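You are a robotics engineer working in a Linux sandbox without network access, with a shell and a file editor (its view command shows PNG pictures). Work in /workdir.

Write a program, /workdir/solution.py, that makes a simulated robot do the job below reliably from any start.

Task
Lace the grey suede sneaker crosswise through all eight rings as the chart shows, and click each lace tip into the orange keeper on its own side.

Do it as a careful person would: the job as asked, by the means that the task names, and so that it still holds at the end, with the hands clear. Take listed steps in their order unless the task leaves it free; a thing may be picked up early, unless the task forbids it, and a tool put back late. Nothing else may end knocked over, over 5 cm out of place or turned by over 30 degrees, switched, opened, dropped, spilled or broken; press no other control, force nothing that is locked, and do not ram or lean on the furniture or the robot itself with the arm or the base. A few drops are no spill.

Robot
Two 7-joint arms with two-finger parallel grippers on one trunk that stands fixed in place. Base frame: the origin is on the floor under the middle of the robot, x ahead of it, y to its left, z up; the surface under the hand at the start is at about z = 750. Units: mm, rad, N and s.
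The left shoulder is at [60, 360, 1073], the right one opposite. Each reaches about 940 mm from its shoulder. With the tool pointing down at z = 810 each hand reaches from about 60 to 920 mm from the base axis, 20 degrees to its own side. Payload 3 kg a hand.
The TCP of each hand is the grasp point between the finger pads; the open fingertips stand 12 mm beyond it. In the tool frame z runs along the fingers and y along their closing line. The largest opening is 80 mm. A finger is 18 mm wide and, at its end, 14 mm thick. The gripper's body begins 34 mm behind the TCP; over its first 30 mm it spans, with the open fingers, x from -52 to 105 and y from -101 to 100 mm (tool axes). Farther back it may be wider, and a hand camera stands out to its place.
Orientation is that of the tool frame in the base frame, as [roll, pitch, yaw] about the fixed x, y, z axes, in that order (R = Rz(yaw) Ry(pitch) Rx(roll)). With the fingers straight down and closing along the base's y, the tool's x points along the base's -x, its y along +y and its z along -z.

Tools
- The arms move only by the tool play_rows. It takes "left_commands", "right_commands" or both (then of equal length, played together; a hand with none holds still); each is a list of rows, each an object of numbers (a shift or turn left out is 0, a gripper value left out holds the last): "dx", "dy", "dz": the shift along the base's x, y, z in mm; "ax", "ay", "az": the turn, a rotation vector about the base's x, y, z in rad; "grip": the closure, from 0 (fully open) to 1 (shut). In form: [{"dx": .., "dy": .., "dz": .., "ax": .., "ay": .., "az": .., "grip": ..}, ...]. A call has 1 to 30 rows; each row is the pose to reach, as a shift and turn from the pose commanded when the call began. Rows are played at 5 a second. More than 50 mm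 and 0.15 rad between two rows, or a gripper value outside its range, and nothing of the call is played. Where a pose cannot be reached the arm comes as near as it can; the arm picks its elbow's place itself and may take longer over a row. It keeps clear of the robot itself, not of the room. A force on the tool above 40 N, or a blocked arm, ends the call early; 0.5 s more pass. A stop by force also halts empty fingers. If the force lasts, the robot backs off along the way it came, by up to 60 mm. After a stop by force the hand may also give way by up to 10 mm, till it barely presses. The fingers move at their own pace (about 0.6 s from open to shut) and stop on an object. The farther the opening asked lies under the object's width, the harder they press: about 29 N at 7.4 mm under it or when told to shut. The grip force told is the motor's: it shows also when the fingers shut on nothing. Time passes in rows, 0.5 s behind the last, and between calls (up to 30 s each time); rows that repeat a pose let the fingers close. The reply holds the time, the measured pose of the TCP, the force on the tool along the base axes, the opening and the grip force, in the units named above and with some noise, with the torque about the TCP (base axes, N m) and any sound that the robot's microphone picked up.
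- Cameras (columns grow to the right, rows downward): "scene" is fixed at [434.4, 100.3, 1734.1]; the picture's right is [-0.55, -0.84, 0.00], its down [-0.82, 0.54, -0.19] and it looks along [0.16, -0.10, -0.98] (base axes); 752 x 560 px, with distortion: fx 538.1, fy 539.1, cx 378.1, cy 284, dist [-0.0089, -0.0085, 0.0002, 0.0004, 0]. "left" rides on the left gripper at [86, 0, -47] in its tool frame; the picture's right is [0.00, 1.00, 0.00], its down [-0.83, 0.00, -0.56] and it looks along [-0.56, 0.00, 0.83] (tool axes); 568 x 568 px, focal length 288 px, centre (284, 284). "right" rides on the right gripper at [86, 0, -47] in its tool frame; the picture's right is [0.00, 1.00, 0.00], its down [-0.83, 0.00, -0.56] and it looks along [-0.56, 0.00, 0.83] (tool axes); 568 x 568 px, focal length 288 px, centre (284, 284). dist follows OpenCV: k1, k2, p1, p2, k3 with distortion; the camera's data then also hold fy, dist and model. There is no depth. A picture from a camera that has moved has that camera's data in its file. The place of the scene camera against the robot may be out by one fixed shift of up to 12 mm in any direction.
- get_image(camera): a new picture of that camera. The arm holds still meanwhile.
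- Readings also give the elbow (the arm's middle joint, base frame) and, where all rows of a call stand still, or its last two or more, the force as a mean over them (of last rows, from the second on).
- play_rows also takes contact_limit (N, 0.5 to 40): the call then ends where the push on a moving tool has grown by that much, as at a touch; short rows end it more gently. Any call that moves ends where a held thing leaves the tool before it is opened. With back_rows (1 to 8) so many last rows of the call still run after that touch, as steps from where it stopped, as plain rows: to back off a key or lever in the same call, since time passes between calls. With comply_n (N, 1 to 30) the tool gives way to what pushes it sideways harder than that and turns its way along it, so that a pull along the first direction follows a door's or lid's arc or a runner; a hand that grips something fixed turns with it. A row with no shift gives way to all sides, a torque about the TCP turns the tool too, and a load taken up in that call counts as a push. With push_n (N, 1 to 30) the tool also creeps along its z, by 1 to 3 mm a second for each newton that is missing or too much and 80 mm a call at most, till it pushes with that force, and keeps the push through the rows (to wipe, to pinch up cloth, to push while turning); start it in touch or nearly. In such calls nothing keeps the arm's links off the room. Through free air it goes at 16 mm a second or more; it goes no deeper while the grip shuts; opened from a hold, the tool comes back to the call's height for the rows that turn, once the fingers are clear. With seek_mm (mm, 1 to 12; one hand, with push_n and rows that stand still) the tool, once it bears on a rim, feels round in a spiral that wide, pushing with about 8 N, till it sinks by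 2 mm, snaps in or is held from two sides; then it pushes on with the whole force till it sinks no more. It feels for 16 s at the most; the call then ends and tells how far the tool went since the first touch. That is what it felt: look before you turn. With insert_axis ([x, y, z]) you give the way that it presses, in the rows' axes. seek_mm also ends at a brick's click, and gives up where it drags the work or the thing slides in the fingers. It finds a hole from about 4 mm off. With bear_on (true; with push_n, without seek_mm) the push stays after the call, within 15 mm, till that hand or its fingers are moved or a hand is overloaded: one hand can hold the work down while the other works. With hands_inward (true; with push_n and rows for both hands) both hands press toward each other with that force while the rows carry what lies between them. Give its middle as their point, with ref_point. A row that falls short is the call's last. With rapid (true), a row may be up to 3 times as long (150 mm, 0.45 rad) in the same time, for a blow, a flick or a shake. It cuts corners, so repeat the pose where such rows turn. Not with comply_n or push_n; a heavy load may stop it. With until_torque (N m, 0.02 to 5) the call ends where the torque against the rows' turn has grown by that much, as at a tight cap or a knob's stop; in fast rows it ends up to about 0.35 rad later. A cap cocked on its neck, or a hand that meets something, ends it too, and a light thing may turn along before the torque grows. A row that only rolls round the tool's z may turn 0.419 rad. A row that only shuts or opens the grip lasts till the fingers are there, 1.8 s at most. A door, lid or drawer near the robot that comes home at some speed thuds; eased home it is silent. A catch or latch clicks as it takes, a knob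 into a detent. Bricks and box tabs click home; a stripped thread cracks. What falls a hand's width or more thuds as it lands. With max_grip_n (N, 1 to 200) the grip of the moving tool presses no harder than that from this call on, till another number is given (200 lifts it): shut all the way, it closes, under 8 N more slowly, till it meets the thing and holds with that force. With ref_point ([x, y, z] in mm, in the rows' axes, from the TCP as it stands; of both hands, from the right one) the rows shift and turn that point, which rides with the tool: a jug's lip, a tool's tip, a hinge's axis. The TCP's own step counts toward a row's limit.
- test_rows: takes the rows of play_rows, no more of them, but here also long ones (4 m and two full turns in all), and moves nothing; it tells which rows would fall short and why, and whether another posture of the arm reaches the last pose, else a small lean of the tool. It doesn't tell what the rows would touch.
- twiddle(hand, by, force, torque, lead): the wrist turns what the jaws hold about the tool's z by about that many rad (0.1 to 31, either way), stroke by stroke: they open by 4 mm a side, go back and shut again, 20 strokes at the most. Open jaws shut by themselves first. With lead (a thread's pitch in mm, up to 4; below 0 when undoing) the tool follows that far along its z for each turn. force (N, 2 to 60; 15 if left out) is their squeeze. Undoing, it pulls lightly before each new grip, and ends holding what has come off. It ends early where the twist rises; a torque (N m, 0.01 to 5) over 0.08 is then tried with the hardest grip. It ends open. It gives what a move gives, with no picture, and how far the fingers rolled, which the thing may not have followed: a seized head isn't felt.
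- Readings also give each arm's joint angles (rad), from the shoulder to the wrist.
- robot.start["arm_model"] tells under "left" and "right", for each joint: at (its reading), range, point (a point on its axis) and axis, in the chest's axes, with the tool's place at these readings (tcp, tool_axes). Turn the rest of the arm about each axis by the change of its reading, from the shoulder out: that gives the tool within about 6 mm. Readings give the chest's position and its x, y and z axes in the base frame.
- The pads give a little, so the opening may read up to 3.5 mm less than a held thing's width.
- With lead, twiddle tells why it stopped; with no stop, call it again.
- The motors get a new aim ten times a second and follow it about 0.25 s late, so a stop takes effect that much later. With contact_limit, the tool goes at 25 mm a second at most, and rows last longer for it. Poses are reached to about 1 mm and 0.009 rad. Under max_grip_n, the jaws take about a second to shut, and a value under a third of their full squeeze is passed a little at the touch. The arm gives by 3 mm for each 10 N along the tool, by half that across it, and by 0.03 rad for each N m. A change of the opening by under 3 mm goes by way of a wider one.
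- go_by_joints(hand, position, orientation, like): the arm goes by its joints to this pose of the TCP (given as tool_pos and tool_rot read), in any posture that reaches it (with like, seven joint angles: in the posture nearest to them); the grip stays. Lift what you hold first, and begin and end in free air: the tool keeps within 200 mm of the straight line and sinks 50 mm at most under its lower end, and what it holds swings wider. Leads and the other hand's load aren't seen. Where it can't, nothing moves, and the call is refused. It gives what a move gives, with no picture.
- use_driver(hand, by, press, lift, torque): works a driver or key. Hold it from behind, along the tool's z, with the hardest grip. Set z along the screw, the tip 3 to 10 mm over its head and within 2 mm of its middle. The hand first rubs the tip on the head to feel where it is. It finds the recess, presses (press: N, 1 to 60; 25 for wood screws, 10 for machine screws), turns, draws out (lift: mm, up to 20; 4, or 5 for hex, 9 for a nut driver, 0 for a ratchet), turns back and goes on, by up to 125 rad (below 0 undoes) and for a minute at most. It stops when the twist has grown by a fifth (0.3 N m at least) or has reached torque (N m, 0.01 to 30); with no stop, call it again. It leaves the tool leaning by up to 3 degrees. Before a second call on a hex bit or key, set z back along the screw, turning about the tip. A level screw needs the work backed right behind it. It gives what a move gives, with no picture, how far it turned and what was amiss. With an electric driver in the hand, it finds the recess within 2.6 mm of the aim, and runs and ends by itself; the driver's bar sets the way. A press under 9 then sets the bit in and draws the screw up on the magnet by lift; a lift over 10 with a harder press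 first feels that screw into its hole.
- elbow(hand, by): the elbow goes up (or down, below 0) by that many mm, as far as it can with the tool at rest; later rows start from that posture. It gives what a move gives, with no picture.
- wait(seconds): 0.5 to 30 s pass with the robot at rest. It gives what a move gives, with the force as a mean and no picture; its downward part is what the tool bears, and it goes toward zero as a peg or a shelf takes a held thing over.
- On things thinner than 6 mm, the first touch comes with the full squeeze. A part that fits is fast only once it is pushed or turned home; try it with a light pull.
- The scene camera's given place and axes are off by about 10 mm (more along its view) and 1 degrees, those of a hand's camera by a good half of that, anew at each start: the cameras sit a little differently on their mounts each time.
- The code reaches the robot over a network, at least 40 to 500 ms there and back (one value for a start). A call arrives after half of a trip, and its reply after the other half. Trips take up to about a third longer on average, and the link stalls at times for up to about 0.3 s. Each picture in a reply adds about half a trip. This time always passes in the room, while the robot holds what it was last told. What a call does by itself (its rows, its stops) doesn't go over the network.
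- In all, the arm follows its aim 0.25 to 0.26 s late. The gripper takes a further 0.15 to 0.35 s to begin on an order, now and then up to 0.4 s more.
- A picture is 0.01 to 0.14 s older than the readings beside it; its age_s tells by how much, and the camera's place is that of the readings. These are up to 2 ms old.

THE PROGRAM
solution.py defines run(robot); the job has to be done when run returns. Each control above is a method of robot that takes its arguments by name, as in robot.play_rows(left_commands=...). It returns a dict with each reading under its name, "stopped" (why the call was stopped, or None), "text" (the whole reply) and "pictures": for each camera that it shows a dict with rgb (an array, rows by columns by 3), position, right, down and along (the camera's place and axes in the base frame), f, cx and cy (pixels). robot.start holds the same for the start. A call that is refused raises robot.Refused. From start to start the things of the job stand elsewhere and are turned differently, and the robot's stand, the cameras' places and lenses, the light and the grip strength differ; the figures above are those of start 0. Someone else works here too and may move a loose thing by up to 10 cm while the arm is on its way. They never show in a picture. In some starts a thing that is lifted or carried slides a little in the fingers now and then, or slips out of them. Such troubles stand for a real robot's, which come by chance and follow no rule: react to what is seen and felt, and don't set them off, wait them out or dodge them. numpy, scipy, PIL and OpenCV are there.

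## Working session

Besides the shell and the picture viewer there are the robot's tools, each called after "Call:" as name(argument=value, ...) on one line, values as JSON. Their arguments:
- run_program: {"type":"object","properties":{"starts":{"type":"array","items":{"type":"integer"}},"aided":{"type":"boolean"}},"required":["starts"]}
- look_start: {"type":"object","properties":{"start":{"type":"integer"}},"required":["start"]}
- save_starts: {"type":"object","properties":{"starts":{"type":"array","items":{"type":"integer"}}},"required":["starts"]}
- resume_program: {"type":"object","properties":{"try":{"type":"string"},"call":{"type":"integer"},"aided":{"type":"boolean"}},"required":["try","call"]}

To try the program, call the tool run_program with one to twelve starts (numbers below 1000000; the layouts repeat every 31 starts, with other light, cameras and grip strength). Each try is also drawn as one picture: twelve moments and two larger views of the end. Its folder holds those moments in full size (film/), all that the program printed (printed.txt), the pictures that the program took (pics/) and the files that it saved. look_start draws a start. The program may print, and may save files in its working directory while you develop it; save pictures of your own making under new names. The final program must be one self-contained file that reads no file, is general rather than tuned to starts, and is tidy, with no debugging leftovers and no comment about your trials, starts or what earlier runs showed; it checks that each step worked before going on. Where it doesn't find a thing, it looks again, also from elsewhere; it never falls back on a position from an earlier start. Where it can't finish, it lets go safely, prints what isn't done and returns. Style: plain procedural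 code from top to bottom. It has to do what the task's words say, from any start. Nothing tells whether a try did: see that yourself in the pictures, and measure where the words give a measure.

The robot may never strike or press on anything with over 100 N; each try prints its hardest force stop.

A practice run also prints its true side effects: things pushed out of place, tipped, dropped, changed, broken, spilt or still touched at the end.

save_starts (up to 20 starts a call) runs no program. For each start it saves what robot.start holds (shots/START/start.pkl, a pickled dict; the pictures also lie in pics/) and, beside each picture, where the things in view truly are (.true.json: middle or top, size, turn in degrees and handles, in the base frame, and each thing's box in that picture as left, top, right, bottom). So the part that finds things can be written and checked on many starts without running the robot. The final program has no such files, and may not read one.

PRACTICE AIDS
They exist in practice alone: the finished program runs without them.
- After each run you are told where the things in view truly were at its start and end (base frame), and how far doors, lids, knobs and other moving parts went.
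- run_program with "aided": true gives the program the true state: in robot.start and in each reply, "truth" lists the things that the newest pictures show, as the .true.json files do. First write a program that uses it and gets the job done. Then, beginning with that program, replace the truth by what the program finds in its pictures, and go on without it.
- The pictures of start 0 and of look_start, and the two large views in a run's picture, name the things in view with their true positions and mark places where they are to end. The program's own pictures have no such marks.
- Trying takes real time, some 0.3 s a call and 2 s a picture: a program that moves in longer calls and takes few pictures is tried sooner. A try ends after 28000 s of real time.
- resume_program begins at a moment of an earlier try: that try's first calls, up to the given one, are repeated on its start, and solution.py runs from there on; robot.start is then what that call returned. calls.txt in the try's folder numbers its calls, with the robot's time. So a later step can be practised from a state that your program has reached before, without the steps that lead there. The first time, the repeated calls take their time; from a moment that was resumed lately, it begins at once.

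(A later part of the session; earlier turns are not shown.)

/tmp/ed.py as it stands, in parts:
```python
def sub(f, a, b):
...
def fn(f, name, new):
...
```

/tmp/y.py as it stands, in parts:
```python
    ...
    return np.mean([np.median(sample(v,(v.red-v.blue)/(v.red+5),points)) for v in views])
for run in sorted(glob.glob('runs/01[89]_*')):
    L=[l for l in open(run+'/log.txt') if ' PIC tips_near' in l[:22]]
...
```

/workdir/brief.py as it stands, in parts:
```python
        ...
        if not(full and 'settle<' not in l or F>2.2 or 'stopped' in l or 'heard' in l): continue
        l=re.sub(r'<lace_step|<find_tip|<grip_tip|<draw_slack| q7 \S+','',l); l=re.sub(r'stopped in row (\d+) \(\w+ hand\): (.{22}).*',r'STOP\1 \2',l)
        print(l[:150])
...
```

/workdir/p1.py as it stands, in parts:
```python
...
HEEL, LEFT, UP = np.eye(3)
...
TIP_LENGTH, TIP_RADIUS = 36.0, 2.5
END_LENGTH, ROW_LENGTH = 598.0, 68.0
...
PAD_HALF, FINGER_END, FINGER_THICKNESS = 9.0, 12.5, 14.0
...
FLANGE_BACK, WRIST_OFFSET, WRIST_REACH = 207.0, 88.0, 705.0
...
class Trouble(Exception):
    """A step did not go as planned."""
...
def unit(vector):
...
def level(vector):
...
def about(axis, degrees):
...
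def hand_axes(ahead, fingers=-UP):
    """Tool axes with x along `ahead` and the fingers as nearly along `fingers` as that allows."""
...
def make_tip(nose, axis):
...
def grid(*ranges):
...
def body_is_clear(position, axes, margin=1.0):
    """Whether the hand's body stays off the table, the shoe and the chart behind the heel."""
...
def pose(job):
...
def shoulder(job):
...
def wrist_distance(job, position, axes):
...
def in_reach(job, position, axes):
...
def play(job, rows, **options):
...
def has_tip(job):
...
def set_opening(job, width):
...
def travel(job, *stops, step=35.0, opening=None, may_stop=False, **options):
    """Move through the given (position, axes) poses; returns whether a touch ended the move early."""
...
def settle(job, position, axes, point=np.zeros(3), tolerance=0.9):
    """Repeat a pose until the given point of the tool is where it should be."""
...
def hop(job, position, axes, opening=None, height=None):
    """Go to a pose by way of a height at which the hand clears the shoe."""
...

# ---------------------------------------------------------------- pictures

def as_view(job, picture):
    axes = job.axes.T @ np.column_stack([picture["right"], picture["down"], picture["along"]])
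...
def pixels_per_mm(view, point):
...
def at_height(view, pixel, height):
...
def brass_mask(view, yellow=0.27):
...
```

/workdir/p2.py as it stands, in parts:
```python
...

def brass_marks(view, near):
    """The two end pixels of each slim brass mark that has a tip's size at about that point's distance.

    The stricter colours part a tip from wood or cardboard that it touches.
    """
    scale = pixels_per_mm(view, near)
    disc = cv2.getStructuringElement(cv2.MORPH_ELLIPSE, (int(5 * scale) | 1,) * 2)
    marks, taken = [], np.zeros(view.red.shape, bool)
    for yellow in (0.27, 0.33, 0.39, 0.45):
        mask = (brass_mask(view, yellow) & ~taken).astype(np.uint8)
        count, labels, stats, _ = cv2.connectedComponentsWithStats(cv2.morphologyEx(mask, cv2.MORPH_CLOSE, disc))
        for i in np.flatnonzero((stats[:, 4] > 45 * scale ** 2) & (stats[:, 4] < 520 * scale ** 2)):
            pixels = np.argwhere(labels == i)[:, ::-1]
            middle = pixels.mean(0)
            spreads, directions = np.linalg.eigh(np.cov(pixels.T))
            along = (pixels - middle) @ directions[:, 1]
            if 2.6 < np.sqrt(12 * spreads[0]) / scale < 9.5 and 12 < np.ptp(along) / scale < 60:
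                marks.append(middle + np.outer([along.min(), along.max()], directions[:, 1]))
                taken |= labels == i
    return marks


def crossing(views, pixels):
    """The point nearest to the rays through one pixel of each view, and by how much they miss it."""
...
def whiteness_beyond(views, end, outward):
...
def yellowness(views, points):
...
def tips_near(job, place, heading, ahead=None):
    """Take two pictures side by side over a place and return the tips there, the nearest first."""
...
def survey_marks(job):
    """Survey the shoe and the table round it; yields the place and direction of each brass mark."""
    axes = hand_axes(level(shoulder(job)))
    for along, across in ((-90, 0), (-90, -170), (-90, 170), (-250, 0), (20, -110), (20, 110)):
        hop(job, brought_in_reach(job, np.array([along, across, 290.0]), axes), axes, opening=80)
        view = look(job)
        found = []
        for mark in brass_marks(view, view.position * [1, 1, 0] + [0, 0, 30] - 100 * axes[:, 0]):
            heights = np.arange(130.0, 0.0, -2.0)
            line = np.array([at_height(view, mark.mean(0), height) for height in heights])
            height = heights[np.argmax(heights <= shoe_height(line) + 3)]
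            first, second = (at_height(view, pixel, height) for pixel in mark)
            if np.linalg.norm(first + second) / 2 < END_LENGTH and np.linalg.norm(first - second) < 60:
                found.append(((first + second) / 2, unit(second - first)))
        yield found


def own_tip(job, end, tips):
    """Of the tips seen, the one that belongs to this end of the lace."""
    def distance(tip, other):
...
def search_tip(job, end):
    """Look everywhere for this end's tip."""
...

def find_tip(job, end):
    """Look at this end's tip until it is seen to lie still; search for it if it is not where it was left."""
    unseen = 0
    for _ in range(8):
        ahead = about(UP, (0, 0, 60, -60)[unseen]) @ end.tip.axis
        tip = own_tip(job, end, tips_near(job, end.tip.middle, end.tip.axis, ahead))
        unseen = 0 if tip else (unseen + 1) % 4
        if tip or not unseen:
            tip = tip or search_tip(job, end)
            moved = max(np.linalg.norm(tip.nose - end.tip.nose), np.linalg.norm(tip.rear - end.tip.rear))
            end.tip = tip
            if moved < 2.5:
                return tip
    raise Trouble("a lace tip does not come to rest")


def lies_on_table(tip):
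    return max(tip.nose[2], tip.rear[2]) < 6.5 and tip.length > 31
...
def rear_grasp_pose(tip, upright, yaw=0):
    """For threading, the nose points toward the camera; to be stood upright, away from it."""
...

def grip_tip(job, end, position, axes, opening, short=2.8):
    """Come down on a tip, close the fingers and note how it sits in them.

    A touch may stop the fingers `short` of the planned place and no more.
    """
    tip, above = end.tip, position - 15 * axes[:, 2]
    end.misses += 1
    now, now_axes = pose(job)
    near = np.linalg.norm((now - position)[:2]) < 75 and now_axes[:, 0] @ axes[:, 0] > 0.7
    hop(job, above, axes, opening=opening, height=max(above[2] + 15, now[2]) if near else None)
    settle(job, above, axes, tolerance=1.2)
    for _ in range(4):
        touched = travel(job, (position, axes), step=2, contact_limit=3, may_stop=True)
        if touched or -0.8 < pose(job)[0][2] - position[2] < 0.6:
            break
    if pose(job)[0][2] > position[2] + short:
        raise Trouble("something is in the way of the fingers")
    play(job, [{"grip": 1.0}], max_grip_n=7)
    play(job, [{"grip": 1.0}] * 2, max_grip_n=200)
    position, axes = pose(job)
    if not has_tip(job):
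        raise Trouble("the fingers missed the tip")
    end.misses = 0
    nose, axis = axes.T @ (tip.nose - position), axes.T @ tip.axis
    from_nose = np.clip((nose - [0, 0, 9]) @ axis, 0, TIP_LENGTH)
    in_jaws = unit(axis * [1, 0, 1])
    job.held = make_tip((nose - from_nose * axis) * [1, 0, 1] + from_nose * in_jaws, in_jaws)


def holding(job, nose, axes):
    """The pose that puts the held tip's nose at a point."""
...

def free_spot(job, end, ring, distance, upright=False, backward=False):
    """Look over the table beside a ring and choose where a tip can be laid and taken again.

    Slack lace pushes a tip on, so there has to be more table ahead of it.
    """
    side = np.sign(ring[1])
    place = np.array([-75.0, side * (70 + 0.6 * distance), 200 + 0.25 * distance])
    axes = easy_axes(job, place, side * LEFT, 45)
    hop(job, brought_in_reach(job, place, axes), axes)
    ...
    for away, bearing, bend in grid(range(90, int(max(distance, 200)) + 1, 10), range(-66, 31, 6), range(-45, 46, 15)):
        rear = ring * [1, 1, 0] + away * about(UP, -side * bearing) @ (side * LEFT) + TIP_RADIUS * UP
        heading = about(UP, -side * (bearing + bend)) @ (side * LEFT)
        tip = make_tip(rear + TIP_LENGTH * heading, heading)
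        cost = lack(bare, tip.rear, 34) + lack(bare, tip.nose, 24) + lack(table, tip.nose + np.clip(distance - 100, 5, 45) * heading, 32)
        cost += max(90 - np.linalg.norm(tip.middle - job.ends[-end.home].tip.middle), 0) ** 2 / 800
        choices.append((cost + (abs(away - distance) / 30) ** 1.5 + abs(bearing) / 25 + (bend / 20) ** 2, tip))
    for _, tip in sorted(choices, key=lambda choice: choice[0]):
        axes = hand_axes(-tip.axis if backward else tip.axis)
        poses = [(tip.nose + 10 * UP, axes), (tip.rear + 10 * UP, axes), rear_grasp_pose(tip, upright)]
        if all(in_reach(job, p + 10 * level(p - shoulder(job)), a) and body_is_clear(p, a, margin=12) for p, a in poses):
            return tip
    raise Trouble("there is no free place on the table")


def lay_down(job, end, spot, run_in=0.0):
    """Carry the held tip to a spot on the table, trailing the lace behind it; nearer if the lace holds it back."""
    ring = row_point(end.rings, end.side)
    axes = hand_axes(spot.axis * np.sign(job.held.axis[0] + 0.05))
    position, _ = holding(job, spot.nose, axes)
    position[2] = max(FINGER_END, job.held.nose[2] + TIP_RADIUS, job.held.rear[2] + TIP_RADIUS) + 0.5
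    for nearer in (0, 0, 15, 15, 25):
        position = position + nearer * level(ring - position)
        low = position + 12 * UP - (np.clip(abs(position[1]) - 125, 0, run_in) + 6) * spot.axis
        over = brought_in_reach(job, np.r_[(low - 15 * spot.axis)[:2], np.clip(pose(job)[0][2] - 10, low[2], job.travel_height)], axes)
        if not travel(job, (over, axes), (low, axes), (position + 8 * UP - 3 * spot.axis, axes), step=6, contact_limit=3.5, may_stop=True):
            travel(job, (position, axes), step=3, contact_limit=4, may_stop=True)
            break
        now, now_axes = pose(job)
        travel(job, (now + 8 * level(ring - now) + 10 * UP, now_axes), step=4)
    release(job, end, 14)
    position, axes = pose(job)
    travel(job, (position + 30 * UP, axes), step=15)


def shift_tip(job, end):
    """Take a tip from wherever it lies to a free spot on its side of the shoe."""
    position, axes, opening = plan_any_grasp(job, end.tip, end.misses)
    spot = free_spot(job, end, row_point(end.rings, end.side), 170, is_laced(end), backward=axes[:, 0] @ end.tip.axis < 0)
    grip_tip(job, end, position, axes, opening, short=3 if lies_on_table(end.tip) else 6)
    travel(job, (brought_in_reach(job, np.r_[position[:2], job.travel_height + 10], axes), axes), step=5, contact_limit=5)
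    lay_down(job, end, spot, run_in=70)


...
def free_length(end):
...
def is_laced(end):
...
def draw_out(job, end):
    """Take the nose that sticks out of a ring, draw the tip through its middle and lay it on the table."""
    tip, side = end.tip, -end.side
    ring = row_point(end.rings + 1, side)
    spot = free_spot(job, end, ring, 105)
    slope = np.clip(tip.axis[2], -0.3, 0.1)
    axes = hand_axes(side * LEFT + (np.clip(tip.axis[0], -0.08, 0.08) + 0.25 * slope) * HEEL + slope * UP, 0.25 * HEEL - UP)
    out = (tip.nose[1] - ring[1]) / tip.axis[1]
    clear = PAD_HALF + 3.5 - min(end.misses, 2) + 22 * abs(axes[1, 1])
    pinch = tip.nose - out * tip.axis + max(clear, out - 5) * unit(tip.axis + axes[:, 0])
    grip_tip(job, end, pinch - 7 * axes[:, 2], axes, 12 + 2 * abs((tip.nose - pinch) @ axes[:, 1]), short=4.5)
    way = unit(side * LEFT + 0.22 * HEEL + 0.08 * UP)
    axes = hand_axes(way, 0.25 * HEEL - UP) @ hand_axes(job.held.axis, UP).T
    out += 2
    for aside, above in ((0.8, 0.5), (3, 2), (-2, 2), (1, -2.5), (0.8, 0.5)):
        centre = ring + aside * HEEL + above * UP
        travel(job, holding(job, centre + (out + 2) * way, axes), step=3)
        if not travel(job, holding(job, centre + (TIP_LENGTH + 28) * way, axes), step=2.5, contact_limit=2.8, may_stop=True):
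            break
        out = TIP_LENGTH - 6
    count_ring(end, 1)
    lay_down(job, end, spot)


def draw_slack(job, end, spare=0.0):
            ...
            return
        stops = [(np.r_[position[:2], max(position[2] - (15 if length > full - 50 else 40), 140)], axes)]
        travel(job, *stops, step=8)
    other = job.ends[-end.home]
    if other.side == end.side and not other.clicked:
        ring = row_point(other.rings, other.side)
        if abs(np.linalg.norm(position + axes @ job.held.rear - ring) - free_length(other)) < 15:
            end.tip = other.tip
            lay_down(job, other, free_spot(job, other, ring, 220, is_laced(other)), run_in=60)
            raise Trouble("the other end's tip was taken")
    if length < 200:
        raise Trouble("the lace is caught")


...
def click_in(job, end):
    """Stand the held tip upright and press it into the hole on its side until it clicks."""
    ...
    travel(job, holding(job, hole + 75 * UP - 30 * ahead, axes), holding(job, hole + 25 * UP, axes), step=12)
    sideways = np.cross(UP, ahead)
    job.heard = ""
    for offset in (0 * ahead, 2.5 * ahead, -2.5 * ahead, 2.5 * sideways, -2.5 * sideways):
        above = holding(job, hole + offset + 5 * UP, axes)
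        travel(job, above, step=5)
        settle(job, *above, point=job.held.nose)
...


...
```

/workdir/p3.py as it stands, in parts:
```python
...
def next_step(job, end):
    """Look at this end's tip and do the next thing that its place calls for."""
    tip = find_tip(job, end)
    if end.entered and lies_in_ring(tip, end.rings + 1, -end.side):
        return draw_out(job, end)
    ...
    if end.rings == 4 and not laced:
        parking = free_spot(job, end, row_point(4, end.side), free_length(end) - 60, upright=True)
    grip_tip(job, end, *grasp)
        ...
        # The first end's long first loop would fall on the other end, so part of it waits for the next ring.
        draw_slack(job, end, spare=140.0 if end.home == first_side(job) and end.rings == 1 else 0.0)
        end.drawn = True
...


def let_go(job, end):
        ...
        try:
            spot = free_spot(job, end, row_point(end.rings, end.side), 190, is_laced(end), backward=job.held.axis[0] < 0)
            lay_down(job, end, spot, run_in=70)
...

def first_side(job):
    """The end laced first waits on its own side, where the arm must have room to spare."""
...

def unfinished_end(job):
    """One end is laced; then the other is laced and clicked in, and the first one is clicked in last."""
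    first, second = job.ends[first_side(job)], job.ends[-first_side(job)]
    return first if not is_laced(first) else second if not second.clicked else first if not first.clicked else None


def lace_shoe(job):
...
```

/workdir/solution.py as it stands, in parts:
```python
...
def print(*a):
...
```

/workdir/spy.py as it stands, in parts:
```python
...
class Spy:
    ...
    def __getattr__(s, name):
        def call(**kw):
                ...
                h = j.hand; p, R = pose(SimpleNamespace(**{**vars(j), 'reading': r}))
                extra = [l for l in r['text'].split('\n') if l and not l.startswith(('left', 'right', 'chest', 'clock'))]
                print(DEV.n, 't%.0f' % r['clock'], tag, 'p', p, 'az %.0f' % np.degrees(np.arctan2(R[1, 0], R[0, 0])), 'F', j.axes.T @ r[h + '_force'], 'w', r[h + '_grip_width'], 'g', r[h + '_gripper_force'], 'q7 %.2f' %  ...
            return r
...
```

View /tmp/m.png

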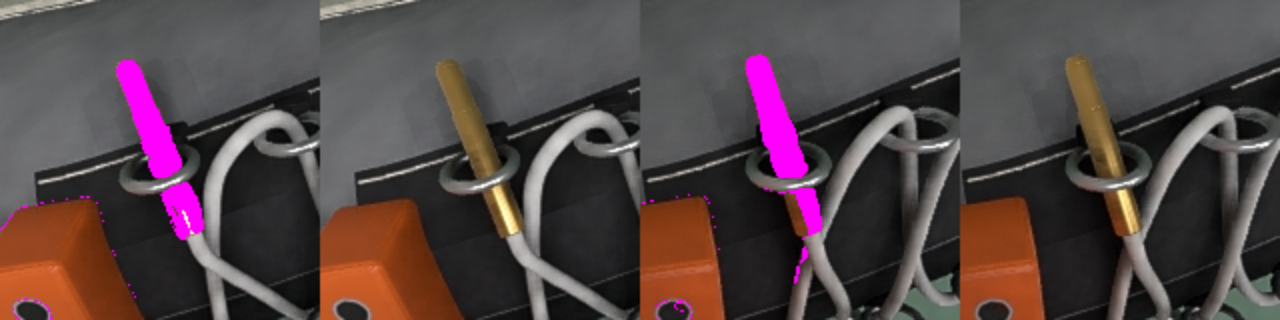

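```bash
cd /workdir; cat > /tmp/e.py <<'E'
exec(open('/tmp/ed.py').read())
fn('p2.py','brass_marks','''
def brass_marks(view, near):
    """The two end pixels of each slim brass mark that has a tip's size at about that point's distance.

    The stricter colours part a tip from wood, cardboard or reflected light that it touches.
    """
    scale = pixels_per_mm(view, near)
    disc = cv2.getStructuringElement(cv2.MORPH_ELLIPSE, (int(5 * scale) | 1,) * 2)
    marks = []
    for yellow in (0.27, 0.33, 0.39, 0.45):
        mask = cv2.morphologyEx(brass_mask(view, yellow).astype(np.uint8), cv2.MORPH_CLOSE, disc)
        _, labels, stats, _ = cv2.connectedComponentsWithStats(mask)
        for i in np.flatnonzero((stats[:, 4] > 45 * scale ** 2) & (stats[:, 4] < 520 * scale ** 2)):
            pixels = np.argwhere(labels == i)[:, ::-1]
            middle = pixels.mean(0)
            spreads, directions = np.linalg.eigh(np.cov(pixels.T))
            along = (pixels - middle) @ directions[:, 1]
            mark = middle + np.outer([along.min(), along.max()], directions[:, 1])
            known = any(min(abs(mark - other).max(), abs(mark - other[::-1]).max()) < 2 * scale for other in marks)
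            if 2.6 < np.sqrt(12 * spreads[0]) / scale < 9.5 and 12 < np.ptp(along) / scale < 60 and not known:
                marks.append(mark)
    return marks
''')
fn('p2.py','tips_in','''
def tip_from_marks(views, marks, heading):
    """The tip whose ends lie at these pixels of the two views, or None; the lace tells its rear from its nose."""
    (nose, nose_miss), (rear, rear_miss) = (crossing(views, pair) for pair in zip(*marks))
    if max(nose_miss, rear_miss) > 3.5 or not 19 < np.linalg.norm(nose - rear) < 42 or not -5 < min(nose[2], rear[2]) < 160:
        return None
    beyond = np.outer([4, 6, 8, 10], unit(nose - rear))
    if min(yellowness(views, nose + beyond), yellowness(views, rear - beyond)) > 0.4 * yellowness(views, np.linspace(nose, rear, 12)):
        return None
    if max(nose[2], rear[2]) < 10:
        nose, rear = (at_height(views[1], pixel, max((point[2] + TIP_RADIUS) / 2, TIP_RADIUS)) for pixel, point in zip(marks[1], (nose, rear)))
    axis = unit(nose - rear)
    if whiteness_beyond(views, nose, axis) - whiteness_beyond(views, rear, -axis) > 0.35 * axis @ heading:
        nose, rear, axis = rear, nose, -axis
    slant = abs(unit(rear - (views[0].position + views[1].position) / 2) @ axis)
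    length = np.linalg.norm(nose - rear) - TIP_RADIUS * slant / max(np.sqrt(1 - slant ** 2), 0.5)
    tip = make_tip(nose - np.clip(length - TIP_LENGTH, -2, 2) / 2 * axis, axis)
    tip.views, tip.length, tip.misfit = views, length, abs(length - TIP_LENGTH) + nose_miss + rear_miss
    return tip


def tips_in(views, near, heading):
    """The tips that both views show, each from the pair of marks that fits it best."""
    pairs = itertools.product(*(brass_marks(view, near) for view in views), (1, -1))
    found = [tip_from_marks(views, (first, second[::order]), heading) for first, second, order in pairs]
    tips = []
    for tip in sorted(filter(None, found), key=lambda tip: tip.misfit):
        if all(np.linalg.norm(tip.middle - better.middle) > 14 for better in tips):
            tips.append(tip)
    return tips
''')
sub('p2.py','''            if np.linalg.norm(first + second) / 2 < END_LENGTH and np.linalg.norm(first - second) < 60:
                found.append(((first + second) / 2, unit(second - first)))
''','''            middle = (first + second) / 2
            known = any(np.linalg.norm(middle - place) < 20 for place, _ in found)
            if np.linalg.norm(middle) < END_LENGTH and np.linalg.norm(first - second) < 60 and not known:
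                found.append((middle, unit(second - first)))
''')
fn('p2.py','find_tip','''
def find_tip(job, end):
    """Look at this end's tip until it is seen to lie still; search for it if it is not where it was left."""
    turns = [0, 0, 50, -50]
    for _ in range(10):
        tip = own_tip(job, end, tips_near(job, end.tip.middle, end.tip.axis, about(UP, turns[0]) @ end.tip.axis))
        if not tip:
            turns.pop(0)
        if not turns:
            tip, turns = search_tip(job, end), [0, 50, -50]
        if tip:
            moved = max(np.linalg.norm(tip.nose - end.tip.nose), np.linalg.norm(tip.rear - end.tip.rear))
            end.tip = tip
            if moved < 2.5:
                return tip
    raise Trouble("a lace tip does not come to rest")
''')
fn('p2.py','grip_tip','''
def lower_fingers(job, position, axes, short):
    """Come down gently; a touch may stop the fingers `short` of the place and no more."""
    for _ in range(4):
        touched = travel(job, (position, axes), step=2, contact_limit=3, may_stop=True)
        push = job.reading[job.hand + "_force"][2]
        if touched or push > 2 or -0.8 < pose(job)[0][2] - position[2] < 0.6:
            break
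    now, _ = pose(job)
    if now[2] > position[2] + short:
        raise Trouble("something is in the way of the fingers")
    if push > 1.5:
        travel(job, (now + 0.3 * push * UP, axes))


def grip_tip(job, end, position, axes, opening, short=2.8):
    """Come down on this end's tip, close the fingers and note how it sits in them."""
    tip, on_table = end.tip, position[2] < 20
    end.misses += 1
    above = position - (15 if on_table else 25) * axes[:, 2]
    now, now_axes = pose(job)
    near = np.linalg.norm((now - position)[:2]) < 75 and now_axes[:, 0] @ axes[:, 0] > 0.7
    hop(job, above, axes, opening=opening, height=max(above[2] + 15, now[2]) if near else None)
    settle(job, above, axes, tolerance=1.2)
    if on_table and opening > 14:
        # The fingers reach farther as they close, so most of the closing is done off the table.
        lower_fingers(job, position + 2.2 * UP, axes, short - 1)
        set_opening(job, 11)
    lower_fingers(job, position, axes, short)
    play(job, [{"grip": 1.0}], max_grip_n=7)
    for _ in range(3):
        play(job, [{"grip": 1.0}] * 2, max_grip_n=200)
        if not has_tip(job):
            raise Trouble("the fingers missed the tip")
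        if job.reading[job.hand + "_gripper_force"] > 16:
            break
    end.misses = 0
    position, axes = pose(job)
    nose, axis = axes.T @ (tip.nose - position), axes.T @ tip.axis
    from_nose = np.clip((nose - [0, 0, 9]) @ axis, 0, TIP_LENGTH)
    in_jaws = unit(axis * [1, 0, 1])
    job.held = make_tip((nose - from_nose * axis) * [1, 0, 1] + from_nose * in_jaws, in_jaws)
''')
sub('p2.py','''    slope = np.clip(tip.axis[2], -0.3, 0.1)
    axes = hand_axes(side * LEFT + (np.clip(tip.axis[0], -0.08, 0.08) + 0.25 * slope) * HEEL + slope * UP, 0.25 * HEEL - UP)
    out = (tip.nose[1] - ring[1]) / tip.axis[1]
    clear = PAD_HALF + 3.5 - min(end.misses, 2) + 22 * abs(axes[1, 1])
    pinch = tip.nose - out * tip.axis + max(clear, out - 5) * unit(tip.axis + axes[:, 0])
''','''    axes = hand_axes(side * LEFT, 0.25 * HEEL - UP) @ about([0, 1, 0], np.clip(np.degrees(tip.axis[2]), -17, 0))
    out = (tip.nose[1] - ring[1]) / tip.axis[1]
    clear = PAD_HALF + np.clip(out - 11, 3.5, 6) + (0, 2, -1.5)[end.misses % 3]
    pinch = tip.nose - out * tip.axis + max(clear, out - 5) * unit(tip.axis + axes[:, 0])
''')
# lay-down with a lean
sub('p2.py','''def free_spot(''','''def laying_pose(job, held, spot):
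    """The pose that lays a tip, so held, at a spot; the hand leans where that helps it to reach."""
    axes = hand_axes(spot.axis * np.sign(held.axis[0] + 0.05))
    choices = []
    for lean in (0, 6, -6, 12, -12, 18, -18):
        leaning = axes @ about([0, 1, 0], lean)
        lowest = np.r_[grid((-PAD_HALF, PAD_HALF), (0,), (FINGER_END,)), [held.nose, held.rear] - TIP_RADIUS * leaning[2]] @ leaning[2]
        position = np.r_[(spot.nose - leaning @ held.nose)[:2], 0.5 - lowest.min()]
        choices.append((max(wrist_distance(job, position, leaning), WRIST_REACH - 15), position, leaning))
    return min(choices, key=lambda choice: choice[0])[1:]


def free_spot(''')
sub('p2.py','def free_spot(job, end, ring, distance, upright=False, backward=False):','def free_spot(job, end, ring, distance, held, upright=False):')
sub('p2.py','''        axes = hand_axes(-tip.axis if backward else tip.axis)
        poses = [(tip.nose + 10 * UP, axes), (tip.rear + 10 * UP, axes), rear_grasp_pose(tip, upright)]
        if all(in_reach(job, p + 10 * level(p - shoulder(job)), a) and body_is_clear(p, a, margin=12) for p, a in poses):
''','''        poses = [laying_pose(job, held, tip), rear_grasp_pose(tip, upright)]
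        if all(in_reach(job, p + 8 * level(p - shoulder(job)), a) and body_is_clear(p, a, margin=12) for p, a in poses):
''')
sub('p2.py','''    axes = hand_axes(spot.axis * np.sign(job.held.axis[0] + 0.05))
    position, _ = holding(job, spot.nose, axes)
    position[2] = max(FINGER_END, job.held.nose[2] + TIP_RADIUS, job.held.rear[2] + TIP_RADIUS) + 0.5
''','''    position, axes = laying_pose(job, job.held, spot)
''')
sub('p2.py','''def grip_tip(''','''def in_hand(tip, position, axes):
    """Where a tip will sit, in the tool's frame, once the fingers have closed on it at this pose."""
    nose, axis = axes.T @ (tip.nose - position), axes.T @ tip.axis
    from_nose = np.clip((nose - [0, 0, 9]) @ axis, 0, TIP_LENGTH)
    in_jaws = unit(axis * [1, 0, 1])
    return make_tip((nose - from_nose * axis) * [1, 0, 1] + from_nose * in_jaws, in_jaws)


def grip_tip(''')
sub('p2.py','''    end.misses = 0
    position, axes = pose(job)
    nose, axis = axes.T @ (tip.nose - position), axes.T @ tip.axis
    from_nose = np.clip((nose - [0, 0, 9]) @ axis, 0, TIP_LENGTH)
    in_jaws = unit(axis * [1, 0, 1])
    job.held = make_tip((nose - from_nose * axis) * [1, 0, 1] + from_nose * in_jaws, in_jaws)
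''','''    job.held, end.misses = in_hand(end.tip, *pose(job)), 0
''')
sub('p2.py','    tip, on_table = end.tip, position[2] < 20\n','    on_table = position[2] < 20\n')
sub('p2.py','170, is_laced(end), backward=axes[:, 0] @ end.tip.axis < 0)','150, in_hand(end.tip, position, axes), is_laced(end))')
sub('p2.py','    spot = free_spot(job, end, ring, 105)\n','')
sub('p2.py','''    grip_tip(job, end, pinch - 7 * axes[:, 2], axes,''','''    position = pinch - 7 * axes[:, 2]
    spot = free_spot(job, end, ring, 105, in_hand(tip, position, axes))
    grip_tip(job, end, position, axes,''')
sub('p2.py','free_spot(job, other, ring, 220, is_laced(other))','free_spot(job, other, ring, 220, job.held, is_laced(other))')
sub('p3.py','free_length(end) - 60, upright=True)','free_length(end) - 60, in_hand(tip, *grasp[:2]), upright=True)')
sub('p3.py','190, is_laced(end), backward=job.held.axis[0] < 0)','190, job.held, is_laced(end))')
sub('p3.py','if end.home == first_side(job) and','if end.home == 1 and')
fn('p3.py','first_side','')
fn('p3.py','unfinished_end','''
def unfinished_end(job):
    """The left end is laced first; then the right end is laced and clicked in, and the left one last."""
    left, right = job.ends[1], job.ends[-1]
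    return left if not is_laced(left) else right if not right.clicked else left if not left.clicked else None
''')
sub('p3.py','''    tip = find_tip(job, end)
''','''    unwind_shoulder(job)
    tip = find_tip(job, end)
''')
sub('p1.py','''

# ---------------------------------------------------------------- pictures''','''

def unwind_shoulder(job):
    """Where the first and third joints have wound against each other, they cost reach: turn them back, well above the shoe."""
    angles = job.reading[job.hand + "_joint angles"]
    if min(abs(angles[0]), abs(angles[2])) > 0.9 and angles[0] * angles[2] < 0:
        place = np.array([-60.0, 0.0, 340.0])
        hop(job, place, hand_axes(level(shoulder(job) - place)))
        job.reading = job.robot.go_by_joints(hand=job.hand, position=list(job.reading[job.hand + "_tool_pos"]),
                                             orientation=list(job.reading[job.hand + "_tool_rot"]), like=[0.3, 0.4, 0, 1.6, 0, 1.2, 0])


# ---------------------------------------------------------------- pictures''')
sub('p2.py','''    sideways = np.cross(UP, ahead)
    job.heard = ""
    for offset in (0 * ahead, 2.5 * ahead, -2.5 * ahead, 2.5 * sideways, -2.5 * sideways):
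        above = holding(job, hole + offset + 5 * UP, axes)
''','''    job.heard = ""
    for offset in [np.zeros(3)] + [2.8 * about(UP, angle) @ ahead for angle in (0, 120, 240, 60, 180, 300)]:
        above = holding(job, hole + offset + 4 * UP, axes)
''')
s=open('spy.py').read().replace("""'q7 %.2f' % r[h + '_joint angles'][6]""","""'q %.1f,%.1f,%.1f,%.1f' % tuple(r[h + '_joint angles'][i] for i in (0, 1, 2, 6))""").replace("('left', 'right', 'chest', 'clock')","('left', 'right', 'chest', 'clock', 'stops so far')"); open('spy.py','w').write(s)
s=open('brief.py').read().replace(r"| q7 \S+",r"| q7? \S+"); open('brief.py','w').write(s)
E
python3 /tmp/e.py; python3 tipdbg.py 020_start17 433 | grep tip; sed -i "s/runs\/01\[89\]_\*/runs\/0[12][09]_*/" /tmp/y.py; python3 /tmp/y.py 2>/dev/null| cut -c1-150 | tail -12; ./mk.sh -; python3 -m pyflakes solution.py
```

```text
tip [-22.6 -30.1 101.7] [ 0.2 -0.9 -0.4] 35.965929742604445
python3.13: No module named pyflakes
```

```bash
cd /workdir; sed -i "s/runs\/0\[12\]\[09\]_\*/runs\/020_*/" /tmp/y.py; python3 /tmp/y.py 2>&1| cut -c1-150 | tail -8; cat > lint.py <<'E'
import ast,sys,builtins,symtable
src=open(sys.argv[1]).read(); top=symtable.symtable(src,'f','exec'); names={s.get_name() for s in top.get_symbols() if s.is_assigned() or s.is_imported() or s.is_namespace()}
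used=set()
def walk(t):
    for s in t.get_symbols():
        if s.is_referenced() and (s.is_global() or t is top):
            used.add(s.get_name())
            if s.get_name() not in names and not hasattr(builtins,s.get_name()): print('undefined',s.get_name(),'in',t.get_name())
    for c in t.get_children(): walk(c)
walk(top); print('unused',names-used-{'run'})
E
python3 lint.py solution.py
```

```text
020_start0 45 own 0.38-0.57 ratio max -0.07 len min 33  F: ['149: 0.58 -0.09 17', '175: 0.40 -0.20 35', '419: 0.27 -0.08 18', '469: 0.39 -0.21 35', '4
020_start12 16 own 0.45-0.52 ratio max -0.10 len min 35  F: ['121: 0.37 -0.13 19']
020_start17 51 own 0.39-0.56 ratio max -0.03 len min 34  F: ['226: 0.39 0.16 35', '230: 0.40 -0.03 24', '298: 0.50 -0.06 29', '380: 0.68 -0.07 23', '3
020_start25 9 own 0.49-0.57 ratio max -0.01 len min 35  F: []
020_start3 7 own 0.48-0.53 ratio max -0.03 len min 35  F: []
020_start7 14 own 0.40-0.53 ratio max 0.01 len min 32  F: []
unused {'pickle', 'restore'}
```

```bash
cd /workdir && ls && wc -l p1.py p2.py p3.py spy.py solution.py && cat mk.sh
```

```text
brief.py
cmp.py
dev.py
e1.py
e2.py
e3.py
e4.py
e5.py
ev.py
kin.py
lib0.py
lib1.py
lint.py
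mk.sh
mont.py
mp.py
off.py
old
p1.py
p2.py
p3.py
pics
pics.py
runs
shots
solution.py
spy.py
start0
tipdbg.py
tmp
trk.py
vis.py
x1.py
x2.py
x3.py
x4.py
x5.py
x6.py
   466 p1.py
   599 p2.py
    89 p3.py
    63 spy.py
  1217 solution.py
  2434 total
#!/bin/bash
# mk.sh xfile [run call]
cd /workdir
{ cat p1.py p2.py; [ -f p3.py ] && sed 's/^def run(robot)/def main(robot)/' p3.py; 
if [ -n "$2" ]; then echo; echo "ST = $(python3 -c "
from off import *
st=states('runs/$2'); print(repr(st[max(k for k in st if k<=$3)]))")"; fi
[ "$1" != "-" ] && cat $1; cat spy.py; } > solution.py
python3 -c "import ast;ast.parse(open('solution.py').read())"
```

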